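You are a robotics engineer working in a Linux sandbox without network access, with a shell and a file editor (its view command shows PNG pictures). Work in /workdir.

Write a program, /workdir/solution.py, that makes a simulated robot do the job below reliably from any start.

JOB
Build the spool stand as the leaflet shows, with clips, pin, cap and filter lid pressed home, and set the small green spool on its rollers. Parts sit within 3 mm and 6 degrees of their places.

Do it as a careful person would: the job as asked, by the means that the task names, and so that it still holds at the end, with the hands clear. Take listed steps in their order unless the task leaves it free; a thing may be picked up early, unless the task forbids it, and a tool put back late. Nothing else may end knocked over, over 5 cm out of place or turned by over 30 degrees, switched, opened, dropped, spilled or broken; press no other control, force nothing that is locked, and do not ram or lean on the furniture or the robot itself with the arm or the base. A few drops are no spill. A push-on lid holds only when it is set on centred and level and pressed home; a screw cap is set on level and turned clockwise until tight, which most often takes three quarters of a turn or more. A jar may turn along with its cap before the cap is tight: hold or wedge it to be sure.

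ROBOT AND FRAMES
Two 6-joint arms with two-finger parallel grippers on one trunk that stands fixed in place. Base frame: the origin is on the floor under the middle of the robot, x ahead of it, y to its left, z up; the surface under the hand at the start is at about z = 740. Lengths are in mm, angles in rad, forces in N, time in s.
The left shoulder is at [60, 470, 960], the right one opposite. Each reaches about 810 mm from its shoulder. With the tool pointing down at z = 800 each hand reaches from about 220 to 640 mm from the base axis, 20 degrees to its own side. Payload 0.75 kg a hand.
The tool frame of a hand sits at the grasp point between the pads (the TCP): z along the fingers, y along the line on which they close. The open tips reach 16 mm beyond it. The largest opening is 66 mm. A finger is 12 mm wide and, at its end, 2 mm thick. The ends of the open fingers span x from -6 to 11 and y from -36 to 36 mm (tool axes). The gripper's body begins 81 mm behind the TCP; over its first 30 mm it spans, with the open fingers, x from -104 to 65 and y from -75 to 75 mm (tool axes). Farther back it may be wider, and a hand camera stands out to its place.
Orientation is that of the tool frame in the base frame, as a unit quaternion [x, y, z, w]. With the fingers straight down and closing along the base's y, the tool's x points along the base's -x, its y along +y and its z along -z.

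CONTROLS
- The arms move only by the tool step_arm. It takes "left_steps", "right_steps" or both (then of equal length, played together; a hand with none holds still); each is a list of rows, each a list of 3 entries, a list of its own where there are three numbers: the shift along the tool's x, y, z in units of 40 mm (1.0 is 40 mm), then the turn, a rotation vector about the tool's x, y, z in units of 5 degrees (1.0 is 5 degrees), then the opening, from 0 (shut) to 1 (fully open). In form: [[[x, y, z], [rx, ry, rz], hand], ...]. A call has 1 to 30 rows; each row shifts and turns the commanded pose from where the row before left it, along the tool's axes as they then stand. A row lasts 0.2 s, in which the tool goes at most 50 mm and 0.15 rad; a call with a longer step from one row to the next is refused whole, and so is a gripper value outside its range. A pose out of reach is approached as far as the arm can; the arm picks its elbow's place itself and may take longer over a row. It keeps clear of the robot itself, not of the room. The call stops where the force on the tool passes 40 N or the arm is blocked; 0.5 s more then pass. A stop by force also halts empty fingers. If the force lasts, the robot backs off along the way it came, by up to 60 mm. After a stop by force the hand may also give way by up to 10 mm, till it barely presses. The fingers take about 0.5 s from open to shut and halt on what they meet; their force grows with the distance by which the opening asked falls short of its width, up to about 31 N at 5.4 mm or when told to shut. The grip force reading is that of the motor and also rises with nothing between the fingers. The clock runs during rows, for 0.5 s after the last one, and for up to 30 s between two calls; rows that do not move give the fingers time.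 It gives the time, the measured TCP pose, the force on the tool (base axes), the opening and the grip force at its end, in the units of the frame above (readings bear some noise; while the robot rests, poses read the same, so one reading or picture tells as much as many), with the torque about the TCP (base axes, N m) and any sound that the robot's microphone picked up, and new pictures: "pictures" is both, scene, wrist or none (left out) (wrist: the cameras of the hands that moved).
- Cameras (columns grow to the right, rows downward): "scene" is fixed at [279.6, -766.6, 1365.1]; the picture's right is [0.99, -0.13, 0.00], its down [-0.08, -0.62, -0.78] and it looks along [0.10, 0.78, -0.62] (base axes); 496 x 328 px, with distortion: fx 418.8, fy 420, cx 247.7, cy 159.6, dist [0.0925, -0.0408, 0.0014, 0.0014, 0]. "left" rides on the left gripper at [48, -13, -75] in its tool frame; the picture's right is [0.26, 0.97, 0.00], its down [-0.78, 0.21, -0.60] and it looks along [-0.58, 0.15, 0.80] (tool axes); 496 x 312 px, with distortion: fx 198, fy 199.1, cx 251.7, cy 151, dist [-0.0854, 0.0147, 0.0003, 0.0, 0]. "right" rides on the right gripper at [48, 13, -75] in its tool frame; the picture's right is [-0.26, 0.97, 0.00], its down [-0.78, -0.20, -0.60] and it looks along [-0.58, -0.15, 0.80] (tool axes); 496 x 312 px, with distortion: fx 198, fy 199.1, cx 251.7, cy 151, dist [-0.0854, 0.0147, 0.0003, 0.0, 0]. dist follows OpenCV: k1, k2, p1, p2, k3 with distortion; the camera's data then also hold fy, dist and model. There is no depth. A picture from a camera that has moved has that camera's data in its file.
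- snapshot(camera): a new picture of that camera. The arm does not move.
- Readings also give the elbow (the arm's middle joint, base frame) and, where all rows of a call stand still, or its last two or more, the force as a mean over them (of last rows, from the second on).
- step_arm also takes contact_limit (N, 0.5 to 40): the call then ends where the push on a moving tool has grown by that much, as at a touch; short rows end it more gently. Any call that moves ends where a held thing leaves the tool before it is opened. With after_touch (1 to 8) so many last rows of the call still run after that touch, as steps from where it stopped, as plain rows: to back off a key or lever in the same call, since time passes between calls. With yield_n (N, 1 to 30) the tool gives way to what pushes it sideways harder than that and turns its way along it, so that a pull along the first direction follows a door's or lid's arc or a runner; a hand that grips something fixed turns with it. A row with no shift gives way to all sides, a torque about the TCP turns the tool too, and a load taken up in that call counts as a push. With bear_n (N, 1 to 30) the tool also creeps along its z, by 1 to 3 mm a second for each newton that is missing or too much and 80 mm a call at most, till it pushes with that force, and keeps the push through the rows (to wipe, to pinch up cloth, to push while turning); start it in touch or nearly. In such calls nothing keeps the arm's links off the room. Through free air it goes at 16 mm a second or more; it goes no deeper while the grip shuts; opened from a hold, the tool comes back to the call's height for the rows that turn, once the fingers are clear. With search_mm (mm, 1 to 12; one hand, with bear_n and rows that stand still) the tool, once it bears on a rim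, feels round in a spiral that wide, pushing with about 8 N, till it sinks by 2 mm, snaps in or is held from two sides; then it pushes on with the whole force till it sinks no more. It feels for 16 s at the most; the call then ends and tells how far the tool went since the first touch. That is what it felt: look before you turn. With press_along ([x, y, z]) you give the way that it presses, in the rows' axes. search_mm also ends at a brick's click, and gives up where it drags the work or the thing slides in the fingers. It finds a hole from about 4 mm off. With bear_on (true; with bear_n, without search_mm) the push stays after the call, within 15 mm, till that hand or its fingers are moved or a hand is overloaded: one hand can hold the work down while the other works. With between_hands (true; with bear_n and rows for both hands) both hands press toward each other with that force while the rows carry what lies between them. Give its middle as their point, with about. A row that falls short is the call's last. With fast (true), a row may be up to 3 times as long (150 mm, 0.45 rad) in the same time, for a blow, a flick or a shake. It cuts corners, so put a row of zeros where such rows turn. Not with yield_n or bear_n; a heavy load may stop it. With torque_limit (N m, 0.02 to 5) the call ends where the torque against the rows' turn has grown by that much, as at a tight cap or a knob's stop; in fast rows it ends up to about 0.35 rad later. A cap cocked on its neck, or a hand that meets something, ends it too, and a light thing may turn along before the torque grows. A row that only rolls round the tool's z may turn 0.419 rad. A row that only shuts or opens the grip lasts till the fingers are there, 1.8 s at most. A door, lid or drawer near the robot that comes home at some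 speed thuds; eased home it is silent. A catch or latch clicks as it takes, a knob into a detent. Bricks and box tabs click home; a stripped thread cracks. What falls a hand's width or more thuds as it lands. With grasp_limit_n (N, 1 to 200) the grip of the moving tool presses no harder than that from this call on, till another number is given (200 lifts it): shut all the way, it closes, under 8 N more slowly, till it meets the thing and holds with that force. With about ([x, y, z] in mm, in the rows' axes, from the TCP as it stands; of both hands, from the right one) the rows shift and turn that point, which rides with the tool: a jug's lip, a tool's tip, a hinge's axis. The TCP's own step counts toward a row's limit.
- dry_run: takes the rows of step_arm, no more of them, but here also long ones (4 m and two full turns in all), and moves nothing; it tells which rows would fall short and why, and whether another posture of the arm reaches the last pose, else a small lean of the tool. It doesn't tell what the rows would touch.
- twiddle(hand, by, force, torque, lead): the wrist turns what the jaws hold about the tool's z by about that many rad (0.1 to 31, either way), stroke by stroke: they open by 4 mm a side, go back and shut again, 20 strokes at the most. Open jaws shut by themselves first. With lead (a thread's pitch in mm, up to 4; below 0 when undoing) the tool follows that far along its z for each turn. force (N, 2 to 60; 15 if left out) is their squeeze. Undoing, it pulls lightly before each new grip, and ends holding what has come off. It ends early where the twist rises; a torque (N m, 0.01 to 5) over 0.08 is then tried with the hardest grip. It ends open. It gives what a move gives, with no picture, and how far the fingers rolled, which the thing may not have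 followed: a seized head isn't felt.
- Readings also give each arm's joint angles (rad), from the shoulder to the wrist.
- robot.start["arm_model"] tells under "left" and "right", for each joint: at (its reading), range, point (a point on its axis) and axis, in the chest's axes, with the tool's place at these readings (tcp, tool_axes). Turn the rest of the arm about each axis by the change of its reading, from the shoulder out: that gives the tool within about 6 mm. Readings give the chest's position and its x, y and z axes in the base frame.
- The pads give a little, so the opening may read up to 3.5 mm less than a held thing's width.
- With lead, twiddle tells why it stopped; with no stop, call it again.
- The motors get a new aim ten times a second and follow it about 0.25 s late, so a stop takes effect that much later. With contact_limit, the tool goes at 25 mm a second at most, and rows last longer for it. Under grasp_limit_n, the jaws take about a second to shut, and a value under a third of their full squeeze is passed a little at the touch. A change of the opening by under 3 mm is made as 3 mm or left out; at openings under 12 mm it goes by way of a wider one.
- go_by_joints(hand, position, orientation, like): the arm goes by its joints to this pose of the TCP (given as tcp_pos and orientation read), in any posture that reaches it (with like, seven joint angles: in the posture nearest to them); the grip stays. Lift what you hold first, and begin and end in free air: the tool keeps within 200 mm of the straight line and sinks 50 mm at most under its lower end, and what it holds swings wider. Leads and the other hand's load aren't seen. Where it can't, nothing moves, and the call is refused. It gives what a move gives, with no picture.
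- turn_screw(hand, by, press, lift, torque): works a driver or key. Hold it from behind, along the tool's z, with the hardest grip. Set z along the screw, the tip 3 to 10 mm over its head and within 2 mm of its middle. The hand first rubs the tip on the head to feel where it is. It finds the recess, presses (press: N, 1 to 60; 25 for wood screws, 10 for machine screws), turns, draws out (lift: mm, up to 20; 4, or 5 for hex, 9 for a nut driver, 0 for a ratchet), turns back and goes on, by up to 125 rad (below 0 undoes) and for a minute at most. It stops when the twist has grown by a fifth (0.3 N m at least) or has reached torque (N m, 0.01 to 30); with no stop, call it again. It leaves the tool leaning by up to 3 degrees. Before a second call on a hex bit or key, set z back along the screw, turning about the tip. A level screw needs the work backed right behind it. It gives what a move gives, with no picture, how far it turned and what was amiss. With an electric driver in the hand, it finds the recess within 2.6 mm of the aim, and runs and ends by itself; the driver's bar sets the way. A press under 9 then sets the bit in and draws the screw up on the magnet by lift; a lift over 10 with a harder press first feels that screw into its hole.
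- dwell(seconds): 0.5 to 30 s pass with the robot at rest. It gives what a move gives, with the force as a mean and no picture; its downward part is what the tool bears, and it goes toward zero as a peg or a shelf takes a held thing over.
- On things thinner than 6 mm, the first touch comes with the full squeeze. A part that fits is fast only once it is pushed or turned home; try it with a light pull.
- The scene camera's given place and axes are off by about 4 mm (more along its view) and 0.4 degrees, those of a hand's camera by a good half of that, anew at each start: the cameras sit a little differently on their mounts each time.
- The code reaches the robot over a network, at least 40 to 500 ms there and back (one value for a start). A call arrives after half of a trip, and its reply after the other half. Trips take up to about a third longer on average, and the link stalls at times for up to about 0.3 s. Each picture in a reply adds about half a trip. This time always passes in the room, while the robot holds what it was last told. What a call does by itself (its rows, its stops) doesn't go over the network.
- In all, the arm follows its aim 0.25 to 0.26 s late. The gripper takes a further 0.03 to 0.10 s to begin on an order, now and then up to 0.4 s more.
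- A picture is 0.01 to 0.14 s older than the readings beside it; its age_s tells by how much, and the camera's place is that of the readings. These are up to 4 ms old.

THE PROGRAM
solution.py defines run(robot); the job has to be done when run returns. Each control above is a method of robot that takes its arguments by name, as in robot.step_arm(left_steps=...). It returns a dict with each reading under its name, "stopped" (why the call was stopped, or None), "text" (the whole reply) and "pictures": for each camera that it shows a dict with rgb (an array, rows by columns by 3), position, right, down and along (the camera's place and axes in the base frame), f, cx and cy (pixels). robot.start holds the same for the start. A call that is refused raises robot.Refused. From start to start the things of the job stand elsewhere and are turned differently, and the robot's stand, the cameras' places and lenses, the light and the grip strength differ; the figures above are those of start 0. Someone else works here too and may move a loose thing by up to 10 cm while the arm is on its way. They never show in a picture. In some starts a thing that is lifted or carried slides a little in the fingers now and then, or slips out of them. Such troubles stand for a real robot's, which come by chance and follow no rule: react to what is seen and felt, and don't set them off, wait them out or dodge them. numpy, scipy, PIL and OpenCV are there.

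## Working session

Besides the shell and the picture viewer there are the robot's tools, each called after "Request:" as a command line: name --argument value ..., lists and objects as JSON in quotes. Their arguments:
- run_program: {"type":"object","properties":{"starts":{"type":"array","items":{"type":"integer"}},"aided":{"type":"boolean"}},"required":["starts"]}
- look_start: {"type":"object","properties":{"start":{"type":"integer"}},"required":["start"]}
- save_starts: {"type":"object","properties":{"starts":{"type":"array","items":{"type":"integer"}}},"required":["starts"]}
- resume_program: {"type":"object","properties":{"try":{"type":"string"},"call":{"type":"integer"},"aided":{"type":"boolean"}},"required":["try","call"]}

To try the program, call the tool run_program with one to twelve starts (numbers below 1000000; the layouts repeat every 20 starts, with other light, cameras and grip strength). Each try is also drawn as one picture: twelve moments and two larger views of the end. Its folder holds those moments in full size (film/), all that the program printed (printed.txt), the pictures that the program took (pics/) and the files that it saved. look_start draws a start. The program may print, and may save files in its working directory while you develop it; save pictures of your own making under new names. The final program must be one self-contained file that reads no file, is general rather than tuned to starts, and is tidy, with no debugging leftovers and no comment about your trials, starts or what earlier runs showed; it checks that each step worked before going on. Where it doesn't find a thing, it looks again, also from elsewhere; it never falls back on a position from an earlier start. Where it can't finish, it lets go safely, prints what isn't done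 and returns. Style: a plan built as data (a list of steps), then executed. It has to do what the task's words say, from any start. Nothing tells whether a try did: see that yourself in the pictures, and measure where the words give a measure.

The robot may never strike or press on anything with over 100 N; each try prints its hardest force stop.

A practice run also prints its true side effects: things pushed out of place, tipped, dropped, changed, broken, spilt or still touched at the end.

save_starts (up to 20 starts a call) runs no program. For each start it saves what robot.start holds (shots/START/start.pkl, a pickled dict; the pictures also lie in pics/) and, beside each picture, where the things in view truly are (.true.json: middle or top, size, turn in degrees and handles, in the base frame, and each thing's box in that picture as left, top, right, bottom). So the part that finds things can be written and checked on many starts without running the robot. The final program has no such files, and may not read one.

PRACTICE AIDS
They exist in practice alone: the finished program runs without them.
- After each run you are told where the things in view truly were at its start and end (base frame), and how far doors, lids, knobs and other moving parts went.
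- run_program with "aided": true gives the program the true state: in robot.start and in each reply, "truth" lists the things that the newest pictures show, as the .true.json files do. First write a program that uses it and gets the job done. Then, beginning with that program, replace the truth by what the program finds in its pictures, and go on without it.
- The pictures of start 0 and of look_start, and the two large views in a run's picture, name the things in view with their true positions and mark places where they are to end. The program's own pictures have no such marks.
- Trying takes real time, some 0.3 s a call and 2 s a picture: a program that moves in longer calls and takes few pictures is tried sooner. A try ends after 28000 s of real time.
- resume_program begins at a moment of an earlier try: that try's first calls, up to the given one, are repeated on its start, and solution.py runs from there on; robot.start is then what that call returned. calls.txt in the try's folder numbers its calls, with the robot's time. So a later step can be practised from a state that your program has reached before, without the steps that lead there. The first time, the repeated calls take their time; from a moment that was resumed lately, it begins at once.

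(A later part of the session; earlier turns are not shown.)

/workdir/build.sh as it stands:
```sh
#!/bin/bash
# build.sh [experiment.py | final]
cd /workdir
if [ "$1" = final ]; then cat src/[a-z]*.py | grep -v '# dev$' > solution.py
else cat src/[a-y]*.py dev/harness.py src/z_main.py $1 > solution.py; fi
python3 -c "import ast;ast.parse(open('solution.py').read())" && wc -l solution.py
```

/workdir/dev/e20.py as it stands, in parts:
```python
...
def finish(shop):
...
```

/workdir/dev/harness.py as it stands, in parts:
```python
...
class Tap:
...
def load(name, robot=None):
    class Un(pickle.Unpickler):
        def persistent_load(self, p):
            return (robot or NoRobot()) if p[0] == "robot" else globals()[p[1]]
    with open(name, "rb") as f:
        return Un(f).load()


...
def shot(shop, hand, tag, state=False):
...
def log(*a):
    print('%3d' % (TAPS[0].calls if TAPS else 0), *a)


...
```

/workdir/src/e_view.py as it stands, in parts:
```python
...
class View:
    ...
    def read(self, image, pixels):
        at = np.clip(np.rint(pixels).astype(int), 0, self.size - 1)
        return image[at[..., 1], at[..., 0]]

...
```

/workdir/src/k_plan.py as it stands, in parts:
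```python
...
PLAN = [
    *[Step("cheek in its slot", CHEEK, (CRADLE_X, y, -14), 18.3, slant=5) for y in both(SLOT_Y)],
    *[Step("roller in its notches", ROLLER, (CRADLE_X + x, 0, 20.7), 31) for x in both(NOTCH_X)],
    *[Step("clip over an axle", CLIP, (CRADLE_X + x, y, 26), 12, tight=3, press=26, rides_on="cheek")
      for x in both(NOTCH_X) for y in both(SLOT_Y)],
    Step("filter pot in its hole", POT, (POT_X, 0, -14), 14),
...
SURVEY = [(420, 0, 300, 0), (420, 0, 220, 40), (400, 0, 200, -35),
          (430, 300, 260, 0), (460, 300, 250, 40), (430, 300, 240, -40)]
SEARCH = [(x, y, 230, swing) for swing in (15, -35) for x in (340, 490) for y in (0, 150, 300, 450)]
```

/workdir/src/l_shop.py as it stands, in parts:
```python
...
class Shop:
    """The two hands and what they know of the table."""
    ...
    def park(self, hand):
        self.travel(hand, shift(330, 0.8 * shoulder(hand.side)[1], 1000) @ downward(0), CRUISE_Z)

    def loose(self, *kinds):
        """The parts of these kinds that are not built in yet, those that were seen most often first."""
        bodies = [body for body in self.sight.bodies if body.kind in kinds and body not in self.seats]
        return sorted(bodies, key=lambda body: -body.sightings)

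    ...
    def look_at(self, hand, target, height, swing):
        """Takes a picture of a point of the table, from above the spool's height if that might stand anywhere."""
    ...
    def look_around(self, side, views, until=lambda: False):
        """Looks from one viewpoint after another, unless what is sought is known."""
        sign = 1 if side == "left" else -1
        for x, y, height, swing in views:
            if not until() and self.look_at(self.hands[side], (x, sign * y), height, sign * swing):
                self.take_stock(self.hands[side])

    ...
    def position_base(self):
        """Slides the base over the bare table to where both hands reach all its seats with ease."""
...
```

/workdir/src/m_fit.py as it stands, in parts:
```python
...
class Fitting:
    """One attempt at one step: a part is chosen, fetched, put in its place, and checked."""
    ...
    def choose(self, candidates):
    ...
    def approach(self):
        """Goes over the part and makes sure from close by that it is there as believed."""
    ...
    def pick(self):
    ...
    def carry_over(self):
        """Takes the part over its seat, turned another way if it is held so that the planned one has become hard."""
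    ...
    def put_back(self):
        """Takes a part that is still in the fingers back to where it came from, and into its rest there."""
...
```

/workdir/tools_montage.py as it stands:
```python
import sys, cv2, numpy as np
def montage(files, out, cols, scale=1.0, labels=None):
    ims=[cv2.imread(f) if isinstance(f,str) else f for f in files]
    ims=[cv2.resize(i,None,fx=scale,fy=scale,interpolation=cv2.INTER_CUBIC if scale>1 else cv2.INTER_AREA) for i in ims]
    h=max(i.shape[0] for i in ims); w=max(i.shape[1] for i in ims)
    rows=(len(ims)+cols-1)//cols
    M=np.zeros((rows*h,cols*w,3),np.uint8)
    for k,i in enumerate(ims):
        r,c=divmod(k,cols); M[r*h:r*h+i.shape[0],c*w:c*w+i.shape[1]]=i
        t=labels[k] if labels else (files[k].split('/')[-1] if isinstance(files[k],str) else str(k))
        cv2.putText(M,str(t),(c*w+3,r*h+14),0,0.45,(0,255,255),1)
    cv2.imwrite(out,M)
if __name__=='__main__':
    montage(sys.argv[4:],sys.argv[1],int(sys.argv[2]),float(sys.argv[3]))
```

```bash
cd /workdir && cp -r src old/src_038 && cp solution.py old/solution_038.py && cat src/f_arm.py src/g_belief.py src/b_colour.py; sed -n '/^class Shape/,/^def cast/p' src/c_solid.py; sed -n '/^class Patch/,$p' src/e_view.py | head -70
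```

```text
# ---------------------------------------------------------------- arm kinematics

UPPER_ARM, ELBOW_BEND, FOREARM, HAND_LENGTH = 305.93, 0.1958, 300.0, 199.8
JOINT_RANGES = np.array([[-3.05, 3.05], [-1.81, 1.22], [0.04, 3.1], [-3.05, 3.05], [0.25, 2.19], [-3.05, 3.05]])
JOINT_SPARE = np.array([0.05, 0.04, 0.5, 0.1, 0.08, 0.15])


def shoulder(side):
    return np.array([60.0, 470.0 if side == "left" else -470.0, 960.0])


def links(side, q):
    """The frames that the six joints turn, and the tool's pose."""
    T, frames = pose(shoulder(side)), []
    for axis, angle, length in zip((Z, Y, Y, Z, Y, Z), q + (0, ELBOW_BEND, -ELBOW_BEND, 0, 0, 0),
                                   (0, UPPER_ARM, FOREARM, 0, 0, HAND_LENGTH)):
        T = T @ spin(axis, angle)
        frames.append((T[:3, 3], T[:3, :3] @ axis))
        T = T @ shift(z=length)
    return frames, T


def tool_pose(side, q):
    return links(side, q)[1]


def arm_points(side, T):
    """Points along the forearm and the hand, for a tool pose."""
    (elbow, _), (wrist, _) = links(side, joints_for(side, T))[0][2:4]
    return np.vstack([np.linspace(elbow, wrist, 8), np.linspace(wrist, T[:3, 3], 6)])


def joint_twists(side, q):
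    """Shift of the origin and turn, in the base frame, for each joint's turn (one per column)."""
    return np.array([np.r_[np.cross(point, axis), axis] for point, axis in links(side, q)[0]]).T


def joints_for(side, T):
    """Joint angles for a tool pose, with the elbow up; too far a pose gives a straight arm."""
    wrist = T[:3, 3] - T[:3, 2] * HAND_LENGTH - shoulder(side)
    far = min(np.linalg.norm(wrist), UPPER_ARM + FOREARM - 0.01)
    swing, dip = np.arctan2(wrist[1], wrist[0]), np.arctan2(np.hypot(*wrist[:2]), wrist[2])
    upper, fore = (np.arccos(np.clip((a * a + far * far - b * b) / (2 * a * far), -1, 1))
                   for a, b in ((UPPER_ARM, FOREARM), (FOREARM, UPPER_ARM)))
    M = (spin(Z, swing) @ spin(Y, dip + fore))[:3, :3].T @ T[:3, :3]
    return np.array([swing, dip - upper - ELBOW_BEND, upper + fore + ELBOW_BEND, np.arctan2(M[1, 2], M[0, 2]),
                     np.arccos(np.clip(M[2, 2], -1, 1)), np.arctan2(M[2, 1], -M[2, 0])])


def within_reach(side, T, spare=JOINT_SPARE):
    """Whether the arm takes this pose with something to spare at each joint."""
    q = joints_for(side, T)
    return bool(((q > JOINT_RANGES[:, 0] + spare) & (q < JOINT_RANGES[:, 1] - spare)).all())


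def downward(yaw, lean=0.0):
    """The tool pointing down with its camera looking along yaw, its tips leaning that way."""
    return spin(Z, yaw) @ spin(Y, np.pi - lean)


# ---------------------------------------------------------------- estimates


def spread(shift_mm, turn_degrees):
    """Standard deviations of a pose."""
    return np.r_[np.broadcast_to(shift_mm, 3), np.broadcast_to(turn_degrees, 3) * DEG]


class Belief:
    """One joint Gaussian over the errors of all estimates, six numbers each."""

    def __init__(self):
        self.members, self.cov = [], np.zeros((0, 0))

    def slot(self, member):
        start = 6 * self.members.index(member)
        return slice(start, start + 6)

    def reset(self, member, sigma):
        """Forgets what was known of a member, or takes it in."""
        if member not in self.members:
            self.members.append(member)
            self.cov = np.pad(self.cov, (0, 6))
        self.fade(member, 0.0)
        self.doubt(member, sigma)

    def fade(self, member, kept):
        self.cov[self.slot(member)] *= kept
        self.cov[:, self.slot(member)] *= kept

    def doubt(self, member, sigma):
        """Adds uncertainty, given as standard deviations or as rows of independent shifts and turns."""
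        rows = np.diag(sigma) if np.ndim(sigma) == 1 else sigma
        self.cov[self.slot(member), self.slot(member)] += rows.T @ rows

    def drop(self, member):
        kept = np.delete(np.arange(len(self.cov)), self.slot(member))
        self.cov = self.cov[np.ix_(kept, kept)]
        self.members.remove(member)

    def hand_over(self, body, carrier):
        """From now on the body moves with another carrier."""
        twists, T = self.twists(body), body.pose
        body.carrier, body.value = carrier, T if carrier is None else inverse(carrier.pose) @ T
        change = np.eye(len(self.cov))
        change[self.slot(body)] = np.linalg.solve(body.twists()[0][1], twists - self.twists(carrier))
        self.cov = change @ self.cov @ change.T

    def correct(self, step):
        for member, part in zip(self.members, step.reshape(-1, 6)):
            member.correct(part)

    def save(self):
        return list(self.members), self.cov.copy(), [member.value for member in self.members]

    def restore(self, saved):
        self.members, self.cov = list(saved[0]), saved[1].copy()
        for member, value in zip(self.members, saved[2]):
            member.value = value

    def twists(self, thing):
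        """The twist of a body or hand in the base frame by each of the estimated numbers."""
        twists = np.zeros((6, len(self.cov)))
        while thing is not None:
            for member, part in thing.twists():
                if member in self.members:
                    twists[:, self.slot(member)] += part
            thing = thing.carrier
        return twists

    def slopes(self, camera, body):
        """The twist of a body in a camera's frame by each of the estimated numbers."""
        return adjoint(inverse(camera.pose)) @ (self.twists(body) - self.twists(camera))


def adjoint(T):
    """Takes twists (shift of the origin, turn) out of the frame that T places."""
    return np.block([[T[:3, :3], skew(T[:3, 3]) @ T[:3, :3]], [np.zeros((3, 3)), T[:3, :3]]])


@dataclass(eq=False)
class Angles:
    """What has to be added to an arm's joint readings."""
    value: np.ndarray

    def correct(self, step):
        self.value = self.value + step


@dataclass(eq=False)
class Body:
    """A thing with its pose in the frame of what carries it: a hand, another body, or None for the room."""
    kind: object
    value: np.ndarray
    carrier: object = None
    sightings: int = 0

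    @property
    def pose(self):
        return self.value if self.carrier is None else self.carrier.pose @ self.value

    @property
    def position(self):
        return self.pose[:3, 3]

    @property
    def shape(self):
        return SHAPES[self.kind]

    def correct(self, step):
        self.value = nudge(self.value, step)

    def twists(self):
        return [(self, adjoint(self.pose @ pose(turn=self.value[:3, :3].T)))]


# ---------------------------------------------------------------- colours

COLOURS = {
    "black": (0.10, 0.10, 0.10), "grey": (0.48, 0.49, 0.51), "white": (0.9, 0.9, 0.9), "steel": (0.5, 0.5, 0.5),
    "wood": (0.72, 0.62, 0.45), "orange": (0.60, 0.31, 0.15), "red": (0.66, 0.20, 0.19),
    "purple": (0.29, 0.17, 0.44), "blue": (0.21, 0.37, 0.66), "teal": (0.20, 0.53, 0.56),
    "yellow": (0.72, 0.64, 0.21), "green": (0.19, 0.46, 0.22),
}
COLOUR = {name: index for index, name in enumerate(COLOURS)}
PALETTE = np.array(list(COLOURS.values()))
DARKEST = np.array([{"wood": 0.42, "orange": 0.19, "red": 0.19}.get(name, 0.1) for name in COLOURS])
GAMMA = 2.2


def wood_colour(rgb):
    """The table's colour in a picture, or None where too little of it shows."""
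    hue, saturation, value = cv2.split(cv2.cvtColor(rgb, cv2.COLOR_RGB2HSV))
    wooden = (hue > 24) & (hue < 75) & (saturation > 0.25) & (saturation < 0.62) & (value > 0.3)
    return np.median(rgb[wooden], 0) if wooden.mean() > 0.03 else None


def name_colours(rgb):
    """The index of the nearest colour for each pixel of a balanced picture."""
    smooth = cv2.GaussianBlur(rgb, (0, 0), 0.8)
    labels = (unit(smooth) @ unit(PALETTE).T).argmax(-1)
    value = smooth.max(-1)
    plain = (labels <= COLOUR["steel"]) | (value < DARKEST[labels])
    around = cv2.medianBlur(np.uint8(np.minimum(value, 0.55) * 255), 45) / 255
    dark = value < np.maximum(0.25, 0.75 * around)
    shade = np.select([dark, value < 0.66], [COLOUR["black"], COLOUR["grey"]], COLOUR["white"])
    return np.where(plain, shade, labels).astype(np.uint8)


class Shape:
    colour: str
    solids: list

    def __post_init__(self):
        self.corners = np.vstack([solid.corners for solid in self.solids])
        self.low, self.high = self.corners.min(0), self.corners.max(0)
        self.middle, self.radius = (self.low + self.high) / 2, np.linalg.norm(self.high - self.low) / 2
        for solid in self.solids:
            solid.colour = solid.colour or self.colour

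    def hit(self, origin, rays):
        """Distance, normal and colour index where each ray first meets the shape."""
        depth, normal, colour = np.full(len(rays), np.inf), np.zeros_like(rays), np.zeros(len(rays), int)
        cuts = [s.span(origin, rays) for s in self.solids if s.cut]
        for solid in self.solids:
            if solid.cut:
                continue
            t, n, leave, _ = solid.span(origin, rays)
            for start, _, end, wall in cuts:
                within = (start <= t + 1e-3) & (t < end)
                t, n = np.where(within, end, t), np.where(within[:, None], -wall, n)
            first = (t < leave - 1e-3) & (t > 0) & (t < depth)
            depth[first], normal[first], colour[first] = t[first], n[first], COLOUR[solid.colour]
        return depth, normal, colour


def cast(placed, rays):
class Patch:
    """How well a shape covers its likeness in a picture once shifted, and how far its edges may then still be off."""
    overlap: float = 0.0
    area: float = 0.0
    share: float = 0.0
    pixel: np.ndarray = None
    point: np.ndarray = None
    reach: float = 4.0

    def __bool__(self):
        return self.pixel is not None


def match_outline(view, placed, index, radius):
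    """Slides the edges of placed[index] by up to radius pixels onto edges in the picture."""
    edges = visible_edges(view, placed, index, 1.5)
    if len(edges.points) < 12:
        return Patch()
    pixels, steps = view.project(carry(placed[index][1], edges.points)), np.arange(-int(radius), int(radius) + 1)
    shifts = np.stack(np.meshgrid(steps, steps), -1).reshape(-1, 2)
    before, after = (view.sample(pixels + shifts[:, None] + k * edges.normals) for k in both(0.7))
    slope = ((after - before) * edges.filters).sum(-1) / (0.004 + 0.025 * np.linalg.norm(before + after, axis=-1))
    worth = (np.tanh(np.where(edges.signed, slope, np.abs(slope)) / 4) * view.shows(pixels + shifts[:, None])).mean(1)
    best = (worth - 0.08 * (shifts ** 2).sum(1) / radius ** 2).argmax()
    middle = edges.points.mean(0)
    return Patch(worth[best], np.prod(np.ptp(pixels, axis=0)), 1.0,
                 view.project(carry(placed[index][1], middle)) + shifts[best], middle, 2.5)


def match_patch(view, placed, index, radius):
    """Slides the silhouette of placed[index] by up to radius pixels onto the pixels of its colour."""
    shape, T = placed[index]
    if shape.colour == "steel":
        return match_outline(view, placed, index, min(radius, 24))
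    corners = view.project(carry(T, shape.corners))
    rim = 3 + 0.05 * min(np.ptp(corners, axis=0).max(), 150)
    low, high = np.maximum(corners.min(0) - rim, -20), np.minimum(corners.max(0) + rim, view.size + 20)
    if (high - low < 4).any() or carry(T, shape.middle)[2] < 20:
        return Patch()
    stride = max(1, int(np.sqrt(np.prod(high - low) / 1500)))
    pad, low = int(radius / stride) + 1, np.rint(low)
    columns, rows = ((high - low) / stride).astype(int) + 1
    wide = low + stride * np.stack(np.meshgrid(np.arange(-pad, columns + pad), np.arange(-pad, rows + pad)), -1)
    pixels = wide[pad:-pad, pad:-pad].reshape(-1, 2)
    rays = view.rays(pixels)
    depth, facing, owner, colour = cast(placed, rays)
    alike = colour == COLOUR[shape.colour]
    own = alike & (owner == index)
    if shape.colour == "white":
        own &= np.abs(carry(inverse(T), rays * np.where(own, depth, 0)[:, None])[:, 2]) < 0.5
    if own.sum() < 6:
        return Patch()
    inner = np.float32(own).reshape(rows, columns)
    ring = cv2.dilate(inner, np.ones((2 * int(rim / stride) + 3,) * 2)) * ~alike.reshape(rows, columns)
    shown, right = view.shows(wide, 0), view.read(view.labels, wide) == COLOUR[shape.colour]
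    hits, lacks, strays = (cv2.matchTemplate(np.float32(image), np.float32(mask), cv2.TM_CCORR) for image, mask in (
        (shown & right, inner), (shown & ~right, inner), (shown & right, ring)))
    shifts = stride * np.stack(np.meshgrid(*[np.arange(-pad, pad + 1)] * 2), -1)
    worth = hits - lacks - strays - 0.1 * np.sqrt(own.sum()) * np.linalg.norm(shifts, axis=-1) / stride
    best = np.unravel_index(worth.argmax(), worth.shape)
    middle = np.flatnonzero(own)[np.linalg.norm(pixels[own] - pixels[own].mean(0), axis=1).argmin()]
    seen = hits[best] + lacks[best]
    return Patch(hits[best] / max(seen + strays[best], 1), seen * stride ** 2, seen / own.sum(),
                 pixels[middle] + shifts[best], carry(inverse(T), rays[middle] * depth[middle]),
                 4 + 0.16 * stride * np.sqrt(abs(seen)))
```

```bash
cd /workdir && cat dev/e21.py; cat tmp/ed.py; python3 - <<'E'
import pickle,glob,numpy as np
# all slip-outs so far
for d in sorted(glob.glob('runs/03[0-8]_*/')):
    try: R=pickle.load(open(d+'replies.pkl','rb'))
    except Exception as e: continue
    for c,name,k,r in R[1:]:
        if 'left the tool' in r['text']:
            rows=k.get('left_steps') or k.get('right_steps')
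            print(d,c,len(rows),[l for l in r['text'].split('\n') if 'left the tool' in l or 'heard' in l])
E
```

```text
_insert = Fitting.insert
def insert(self):
    if self.attempt == 1:
        self.aim()
        raise Trouble("test of put_back")
    _insert(self)
Fitting.insert = insert
_pb = Fitting.put_back
def put_back(self):
    _pb(self)
    T = [t for t in self.hand.reply['truth'] if 'tray' not in t['name'] and 'base' not in t['name']]
    t = min(T, key=lambda t: np.linalg.norm(np.array(t['centre']) - carry(self.origin[1], self.body.shape.middle)))
    log('back', self.body.kind, t['centre'][2], 'tilt', t['tilt'], 'h %.1f' % self.height())
Fitting.put_back = put_back
def _p(f): return f if '/' in f else '/workdir/src/'+f+'.py'
def sub(f,a,b,n=1):
    f=_p(f);s=open(f).read();assert s.count(a)>=1,(f,a);open(f,'w').write(s.replace(a,b,n))
def between(f,a,b,new):
    f=_p(f);s=open(f).read();i=s.index(a);j=s.index(b,i+1) if b else len(s);open(f,'w').write(s[:i]+new+s[j:])
runs/032_start44/ 83 3 ['stopped in row 3 (left hand): the held thing left the tool; the commanded pose is now the measured one']
runs/037_start96/ 133 11 ['stopped in row 5 (left hand): the held thing left the tool; the commanded pose is now the measured one']
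runs/038_start407/ 251 14 ['stopped in row 14 (left hand): the held thing left the tool; the commanded pose is now the measured one']
```

```bash
cd /workdir && python3 - <<'E'
import glob,re,numpy as np,collections
n=collections.Counter();ev=[]
for d in sorted(glob.glob('runs/03[0-8]_*/')):
    cur=None;first=False
    try: L=open(d+'printed.txt').read().split('\n')
    except: continue
    for l in L:
        w=l.split()
        if len(w)>2 and w[1]=='==': cur=w[2];first=True
        if len(w)>2 and w[1]=='load' and first and w[2]!='0.00':
            first=False;n[cur]+=1
            v=np.array([float(x) for x in re.findall(r'-?[\d.]+',l.split('[')[1])])
            if v[2]>4.5 or abs(v[4])>6 or abs(v[0])>5: ev.append((d[5:-1],cur,v[[0,2,4]].round().astype(int).tolist()))
print(n)
for e in ev: print(*e)
E
```

```text
Counter({'clip': 259, 'cheek': 140, 'roller': 137, 'spool': 84, 'filter': 66, 'pin': 66, 'lid': 64, 'wad': 63, 'pulley': 61, 'cap': 59})
030_start22 spool [-1, 6, 0]
030_start29 clip [-11, -6, -35]
030_start33 clip [-3, 0, -7]
032_start43 cap [7, 2, -1]
033_start40 cheek [5, 3, 7]
035_start63 cheek [-7, 7, -17]
035_start64 clip [-2, 0, -8]
035_start66 cap [3, 0, 6]
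035_start67 cheek [22, 4, 0]
035_start68 cheek [4, 6, 1]
035_start68 spool [1, 8, 2]
036_start87 clip [-1, 5, -1]
036_start88 clip [-3, 5, -2]
036_start88 clip [1, 1, 7]
037_start101 cap [0, 2, 6]
037_start103 spool [2, 9, 1]
038_start401 wad [-6, -2, -2]
038_start402 wad [-3, 7, 3]
038_start403 cheek [0, 6, 1]
038_start403 cheek [3, 7, 4]
038_start403 spool [-18, 10, -6]
```

```bash
cd /workdir && cat > dev/e22.py <<'E'

# drop every part in mid-carry and look at it
_rng = np.random.default_rng(int(abs(1000 * np.sum(0))))
ARMED = []
_getattr = Tap.__getattr__
def _ga(self, name):
    f = _getattr(self, name)
    if name != "step_arm":
        return f
    def call(**k):
        key = [x for x in k if x.endswith('_steps')][0]
        if ARMED and key == ARMED[0][0] + '_steps' and len(k[key]) > 4:
            side, width, frac = ARMED.pop()
            i = int(frac * (len(k[key]) - 2))
            for row in k[key][i:i + 2]:
                row[2] = min(1.0, (width + 14) / 66)
            log('DROP row', i, 'of', len(k[key]))
        return f(**k)
    return call
Tap.__getattr__ = _ga

def run(robot):
    robot = Tap(robot)
    rng = np.random.default_rng(int(robot.start['left_tcp_pos'][0] * 10))
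    shop = Shop(robot)
    for side in ("right", "left"):
        shop.look_around(side, SURVEY)
    shop.position_base()
    for step in PLAN:
        try:
            f = Fitting(shop, step, 1)
            f.choose(shop.loose(*step.part.kinds)[:1]); f.approach(); f.pick()
            ARMED[:] = [(f.hand.side, f.grip.width, rng.uniform(0.05, 0.9))]
            try:
                f.carry_over()
            except Trouble as t:
                pass
            f.hand.lost = True
            f.put_back()
        except Trouble as t:
            log('skip', t)
    for side in ("right", "left"):
        sign = 1 if side == 'left' else -1
        for x, y, h, s in SURVEY + SEARCH[:8]:
            if shop.look_at(shop.hands[side], (x, sign * y), h, sign * s):
                shot(shop, shop.hands[side], 'fallen', True)
    for hand in shop.hands.values():
        shop.park(hand)
    finish(shop)
E
./build.sh dev/e22.py
```

```text
2246 solution.py
```

Request:
run_program --starts '[400,402,405,408]' --aided true

```text
start 400: the program ran to its end; ended at 412 s after 178 calls; force stops 0; side effects: none; picture: runs/039_start400/film.png
truly, at the start (base frame, mm): spool stand base middle [432.0, 56.0, 750.0], turned 91.0 degrees; side cheek middle [369.0, 394.0, 770.0], turned -84.0 degrees; spool roller middle [399.0, 308.0, 758.0], turned -84.0 degrees; side cheek middle [429.0, 400.0, 770.0], turned -84.0 degrees; spool roller middle [405.0, 253.0, 758.0], turned -84.0 degrees; filter pot middle [434.0, -185.0, 761.0], turned -75.0 degrees; filter wad middle [452.0, -253.0, 759.0], turned -75.0 degrees; guide pulley middle [524.0, -234.0, 751.0], turned -75.0 degrees; small green spool middle [519.0, 357.0, 814.0], turned -84.0 degrees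; axle clip middle [360.0, -199.0, 756.0], turned -75.0 degrees; axle clip middle [374.0, -252.0, 756.0], turned -75.0 degrees; axle clip middle [388.0, -305.0, 756.0], turned -75.0 degrees; axle clip middle [402.0, -358.0, 756.0], turned -75.0 degrees; filter lid middle [471.0, -325.0, 752.0], turned -75.0 degrees; pulley pin middle [507.0, -166.0, 764.0], turned -75.0 degrees; pin cap middle [543.0, -306.0, 751.0], turned -75.0 degrees
truly, at the end (base frame, mm): spool stand base middle [422.0, -15.0, 750.0], turned -24.0 degrees; side cheek middle [363.0, 394.0, 770.0], turned -84.0 degrees; spool roller middle [399.0, 308.0, 758.0], turned -84.0 degrees; side cheek middle [403.0, 346.0, 766.0], turned -109.0 degrees; spool roller middle [355.0, 158.0, 754.0], turned 175.0 degrees; filter pot middle [434.0, -184.0, 761.0], turned -75.0 degrees; filter wad middle [467.0, -78.0, 775.0], turned -53.0 degrees; guide pulley middle [525.0, -231.0, 751.0], turned -75.0 degrees; small green spool middle [516.0, 356.0, 814.0], turned -85.0 degrees; axle clip middle [358.0, -200.0, 756.0], turned -75.0 degrees; axle clip middle [340.0, -79.0, 752.0], turned -172.0 degrees; axle clip middle [386.0, -306.0, 756.0], turned -75.0 degrees; axle clip middle [401.0, -360.0, 756.0], turned -75.0 degrees; filter lid middle [473.0, -256.0, 752.0], turned -64.0 degrees; pin cap middle [545.0, -279.0, 751.0], turned -74.0 degrees; spool stand parts tray middle [460.0, 349.0, 746.0], turned -84.0 degrees

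start 402: the program ran to its end; ended at 470 s after 215 calls; force stops 0; side effects: stand roller1 on the floor; picture: runs/039_start402/film.png
truly, at the start (base frame, mm): spool stand base middle [427.0, 53.0, 750.0], turned 108.0 degrees; side cheek middle [290.0, 416.0, 770.0], turned -85.0 degrees; spool roller middle [317.0, 329.0, 758.0], turned -85.0 degrees; side cheek middle [350.0, 421.0, 770.0], turned -85.0 degrees; spool roller middle [322.0, 274.0, 758.0], turned -85.0 degrees; filter pot middle [350.0, -186.0, 761.0], turned -94.0 degrees; filter wad middle [345.0, -256.0, 759.0], turned -94.0 degrees; guide pulley middle [420.0, -261.0, 751.0], turned -94.0 degrees; small green spool middle [439.0, 375.0, 814.0], turned -85.0 degrees; axle clip middle [275.0, -177.0, 756.0], turned -94.0 degrees; axle clip middle [272.0, -231.0, 756.0], turned -94.0 degrees; axle clip middle [268.0, -286.0, 756.0], turned -94.0 degrees; axle clip middle [265.0, -341.0, 756.0], turned -94.0 degrees; filter lid middle [341.0, -331.0, 752.0], turned -94.0 degrees; pulley pin middle [425.0, -191.0, 764.0], turned -94.0 degrees; pin cap middle [415.0, -336.0, 751.0], turned -94.0 degrees
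truly, at the end (base frame, mm): spool stand base middle [352.0, -20.0, 750.0], turned -23.0 degrees; side cheek middle [300.0, 91.0, 744.0], turned -21.0 degrees; spool roller middle [315.0, 330.0, 758.0], turned -85.0 degrees; side cheek middle [241.0, 306.0, 753.0], turned 148.0 degrees; filter pot middle [383.0, -231.0, 761.0], turned -94.0 degrees; filter wad middle [359.0, -186.0, 759.0], turned -89.0 degrees; guide pulley middle [416.0, -167.0, 751.0], turned 150.0 degrees; small green spool middle [432.0, 80.0, 810.0], turned -49.0 degrees; axle clip middle [263.0, -55.0, 752.0], turned 178.0 degrees; axle clip middle [290.0, -250.0, 751.0], turned 94.0 degrees; axle clip middle [269.0, -116.0, 747.0], turned -159.0 degrees; axle clip middle [260.0, -341.0, 756.0], turned -94.0 degrees; filter lid middle [381.0, -128.0, 754.0], turned 47.0 degrees; pulley pin middle [440.0, -76.0, 764.0], turned 168.0 degrees; pin cap middle [447.0, -166.0, 751.0], turned -106.0 degrees; spool stand parts tray middle [379.0, 369.0, 746.0], turned -85.0 degrees

start 405: the program ran to its end; ended at 446 s after 212 calls; force stops 1, the hardest at 40 N; side effects: none; picture: runs/039_start405/film.png
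truly, at the start (base frame, mm): spool stand base middle [409.0, 137.0, 750.0], turned -95.0 degrees; side cheek middle [311.0, 520.0, 770.0], turned -86.0 degrees; spool roller middle [337.0, 432.0, 758.0], turned -86.0 degrees; side cheek middle [371.0, 524.0, 770.0], turned -86.0 degrees; spool roller middle [341.0, 378.0, 758.0], turned -86.0 degrees; filter pot middle [420.0, -88.0, 761.0], turned -87.0 degrees; filter wad middle [424.0, -158.0, 759.0], turned -87.0 degrees; guide pulley middle [498.0, -154.0, 751.0], turned -87.0 degrees; small green spool middle [460.0, 476.0, 814.0], turned -86.0 degrees; axle clip middle [345.0, -87.0, 756.0], turned -87.0 degrees; axle clip middle [348.0, -142.0, 756.0], turned -87.0 degrees; axle clip middle [350.0, -197.0, 756.0], turned -87.0 degrees; axle clip middle [353.0, -252.0, 756.0], turned -87.0 degrees; filter lid middle [427.0, -233.0, 752.0], turned -87.0 degrees; pulley pin middle [495.0, -84.0, 764.0], turned -87.0 degrees; pin cap middle [502.0, -229.0, 751.0], turned -87.0 degrees
truly, at the end (base frame, mm): spool stand base middle [366.0, 14.0, 750.0], turned -3.0 degrees; side cheek middle [312.0, 301.0, 753.0], turned -139.0 degrees; spool roller middle [341.0, 197.0, 754.0], turned 138.0 degrees; side cheek middle [372.0, 312.0, 751.0], turned -92.0 degrees; spool roller middle [332.0, 119.0, 754.0], turned -156.0 degrees; filter pot middle [425.0, -68.0, 761.0], turned -84.0 degrees; filter wad middle [419.0, -57.0, 793.0], turned -73.0 degrees; guide pulley middle [503.0, -137.0, 751.0], turned -86.0 degrees; small green spool middle [455.0, 474.0, 814.0], turned -87.0 degrees; axle clip middle [310.0, 23.0, 769.0], turned 51.0 degrees; axle clip middle [316.0, -96.0, 753.0], turned 173.0 degrees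; axle clip middle [351.0, -199.0, 756.0], turned -87.0 degrees; axle clip middle [327.0, -147.0, 756.0], turned -124.0 degrees; filter lid middle [424.0, -138.0, 752.0], turned -80.0 degrees; pulley pin middle [494.0, -83.0, 769.0], turned -99.0 degrees; pin cap middle [507.0, -216.0, 751.0], turned -86.0 degrees

start 408: the program ran to its end; ended at 558 s after 226 calls; force stops 0; side effects: stand clip1 is still touched; picture: runs/039_start408/film.png
truly, at the start (base frame, mm): spool stand base middle [447.0, 13.0, 750.0], turned 153.0 degrees; side cheek middle [361.0, 335.0, 770.0], turned -80.0 degrees; spool roller middle [396.0, 251.0, 758.0], turned -80.0 degrees; side cheek middle [420.0, 346.0, 770.0], turned -80.0 degrees; spool roller middle [406.0, 197.0, 758.0], turned -80.0 degrees; filter pot middle [433.0, -193.0, 761.0], turned -82.0 degrees; filter wad middle [442.0, -263.0, 759.0], turned -82.0 degrees; guide pulley middle [517.0, -253.0, 751.0], turned -82.0 degrees; small green spool middle [513.0, 309.0, 814.0], turned -80.0 degrees; axle clip middle [358.0, -198.0, 756.0], turned -82.0 degrees; axle clip middle [365.0, -253.0, 756.0], turned -82.0 degrees; axle clip middle [373.0, -307.0, 756.0], turned -82.0 degrees; axle clip middle [380.0, -362.0, 756.0], turned -82.0 degrees; filter lid middle [452.0, -337.0, 752.0], turned -82.0 degrees; pulley pin middle [507.0, -183.0, 764.0], turned -82.0 degrees; pin cap middle [527.0, -327.0, 751.0], turned -82.0 degrees
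truly, at the end (base frame, mm): spool stand base middle [415.0, -33.0, 750.0], turned -17.0 degrees; side cheek middle [305.0, 267.0, 744.0], turned -81.0 degrees; spool roller middle [391.0, 281.0, 758.0], turned 110.0 degrees; side cheek middle [382.0, 111.0, 750.0], turned -34.0 degrees; spool roller middle [408.0, 197.0, 758.0], turned -80.0 degrees; filter pot middle [441.0, -179.0, 761.0], turned -84.0 degrees; filter wad middle [441.0, -267.0, 759.0], turned -77.0 degrees; guide pulley middle [518.0, -250.0, 751.0], turned -83.0 degrees; small green spool middle [508.0, 306.0, 814.0], turned -80.0 degrees; axle clip middle [318.0, -86.0, 747.0], turned -9.0 degrees; axle clip middle [399.0, -287.0, 751.0], turned 68.0 degrees; axle clip middle [377.0, -363.0, 756.0], turned -82.0 degrees; filter lid middle [454.0, -230.0, 752.0], turned -69.0 degrees; pulley pin middle [503.0, -184.0, 764.0], turned -95.0 degrees; pin cap middle [526.0, -329.0, 751.0], turned -83.0 degrees; spool stand parts tray middle [454.0, 298.0, 746.0], turned -80.0 degrees
```

```bash
cd /workdir && python3 - <<'E'
import pickle,glob,numpy as np,cv2
for d in sorted(glob.glob('runs/039_*/')):
    R=pickle.load(open(d+'replies.pkl','rb'));last={}
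    T=[]
    for c,name,k,r in R[-75:]:
        for t in r.get('truth') or []:
            if t['tilt']>3 and not any(u['name']==t['name'] and np.linalg.norm(np.subtract(u['centre'],t['centre']))<3 for u in T): T.append(t)
    print(d,[(t['name'].split()[-1],t['centre'],t['tilt']) for t in T])
ims=[cv2.imread(sorted(glob.glob(d+'film/*'))[-1]) for d in sorted(glob.glob('runs/039_*/'))]
print([i.shape for i in ims], sorted(glob.glob('runs/039_start400/film/*')))
E
```

```text
runs/039_start400/ [('cheek', [363.0, 393.0, 770.0], 15), ('roller', [399.0, 308.0, 758.0], 90), ('cheek', [402.0, 346.0, 766.0], 91), ('roller', [355.0, 158.0, 754.0], 90)]
runs/039_start402/ [('cheek', [300.0, 91.0, 744.0], 90), ('roller', [315.0, 330.0, 758.0], 90), ('cheek', [241.0, 306.0, 753.0], 84), ('roller', [194.0, 278.0, 14.0], 90), ('clip', [290.0, -249.0, 751.0], 90), ('clip', [269.0, -116.0, 747.0], 90), ('clip', [261.0, -341.0, 756.0], 12), ('lid', [381.0, -128.0, 754.0], 157), ('pulley', [416.0, -167.0, 751.0], 180), ('pin', [440.0, -76.0, 764.0], 90), ('cap', [447.0, -166.0, 751.0], 90), ('spool', [410.0, 104.0, 810.0], 58), ('spool', [429.0, 83.0, 810.0], 81), ('spool', [432.0, 80.0, 810.0], 85)]
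runs/039_start405/ [('cheek', [312.0, 301.0, 753.0], 90), ('roller', [341.0, 197.0, 754.0], 90), ('cheek', [372.0, 312.0, 751.0], 91), ('roller', [332.0, 119.0, 754.0], 90), ('clip', [310.0, 23.0, 769.0], 90), ('clip', [317.0, -95.0, 753.0], 90), ('clip', [351.0, -198.0, 756.0], 13), ('pin', [494.0, -83.0, 769.0], 20)]
runs/039_start408/ [('cheek', [305.0, 267.0, 744.0], 90), ('roller', [391.0, 281.0, 758.0], 90), ('cheek', [382.0, 111.0, 750.0], 95), ('roller', [408.0, 197.0, 758.0], 90), ('clip', [318.0, -86.0, 747.0], 90), ('clip', [87.0, 97.0, 147.0], 90), ('clip', [400.0, -287.0, 751.0], 90)]
[(400, 640, 3), (400, 640, 3), (400, 640, 3), (400, 640, 3)] ['runs/039_start400/film/00_0s.png', 'runs/039_start400/film/01_22s.png', 'runs/039_start400/film/02_54s.png', 'runs/039_start400/film/03_73s.png', 'runs/039_start400/film/04_98s.png', 'runs/039_start400/film/05_129s.png', 'runs/039_start400/film/06_155s.png', 'runs/039_start400/film/07_204s.png', 'runs/039_start400/film/08_242s.png', 'runs/039_start400/film/09_286s.png', 'runs/039_start400/film/10_354s.png', 'runs/039_start400/film/11_412s.png']
```

```bash
cd /workdir && python3 - <<'E'
import cv2,numpy as np
im=cv2.imread('runs/038_start403/v0086_roller_around.jpg')
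import glob
fs=sorted(glob.glob('runs/039_start402/v*fallen.jpg'))
print(len(fs))
ims=[cv2.resize(cv2.imread(f),None,fx=.7,fy=.7) for f in [fs[0],fs[1],fs[14],fs[15]]]
cv2.imwrite('/workdir/tmp/m.png',np.vstack([np.hstack(ims[:2]),np.hstack(ims[2:4])]))
E
cat dev_vis.py | head -40
```

```text
28
import glob,pickle,sys,time,json
for f in sorted(glob.glob('/workdir/src/[a-y]*.py'))+['/workdir/dev/harness.py']: exec(compile(open(f).read(),f,'exec'))
from tools_montage import montage
np.set_printoptions(suppress=True,precision=2,linewidth=170)
NAMES={'spool stand base':'base','side cheek':'cheek','spool roller':'roller','filter pot':'pot','filter wad':'wad','guide pulley':'pulley','small green spool':'spool','axle clip':'clip','filter lid':'lid','pulley pin':'holder','pin cap':'cap'}
def start_truth(i):
    T={}
    for c in ['scene','left','right']:
        for t in json.load(open(f'/workdir/shots/{i%20}/pics/000_{c}.true.json'))['things']:
            if t['name'] in NAMES: T[(t['name'],tuple(t['centre']))]=(NAMES[t['name']],flat(*t['centre'][:2],REST_HEIGHT.get(NAMES[t['name']],744),t['yaw']*DEG))
    return list(T.values())
def error_of(b,truth):
    c=[T for k,T in truth if k==b.kind]
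    if not c: return np.full(4,np.nan)
    T=min(c,key=lambda T:np.linalg.norm(T[:3,3]-b.position))
    return np.r_[b.position-T[:3,3],wrap(heading(b.pose)-heading(T),SYMMETRY.get(b.kind,1e-3)*DEG)/DEG]
```

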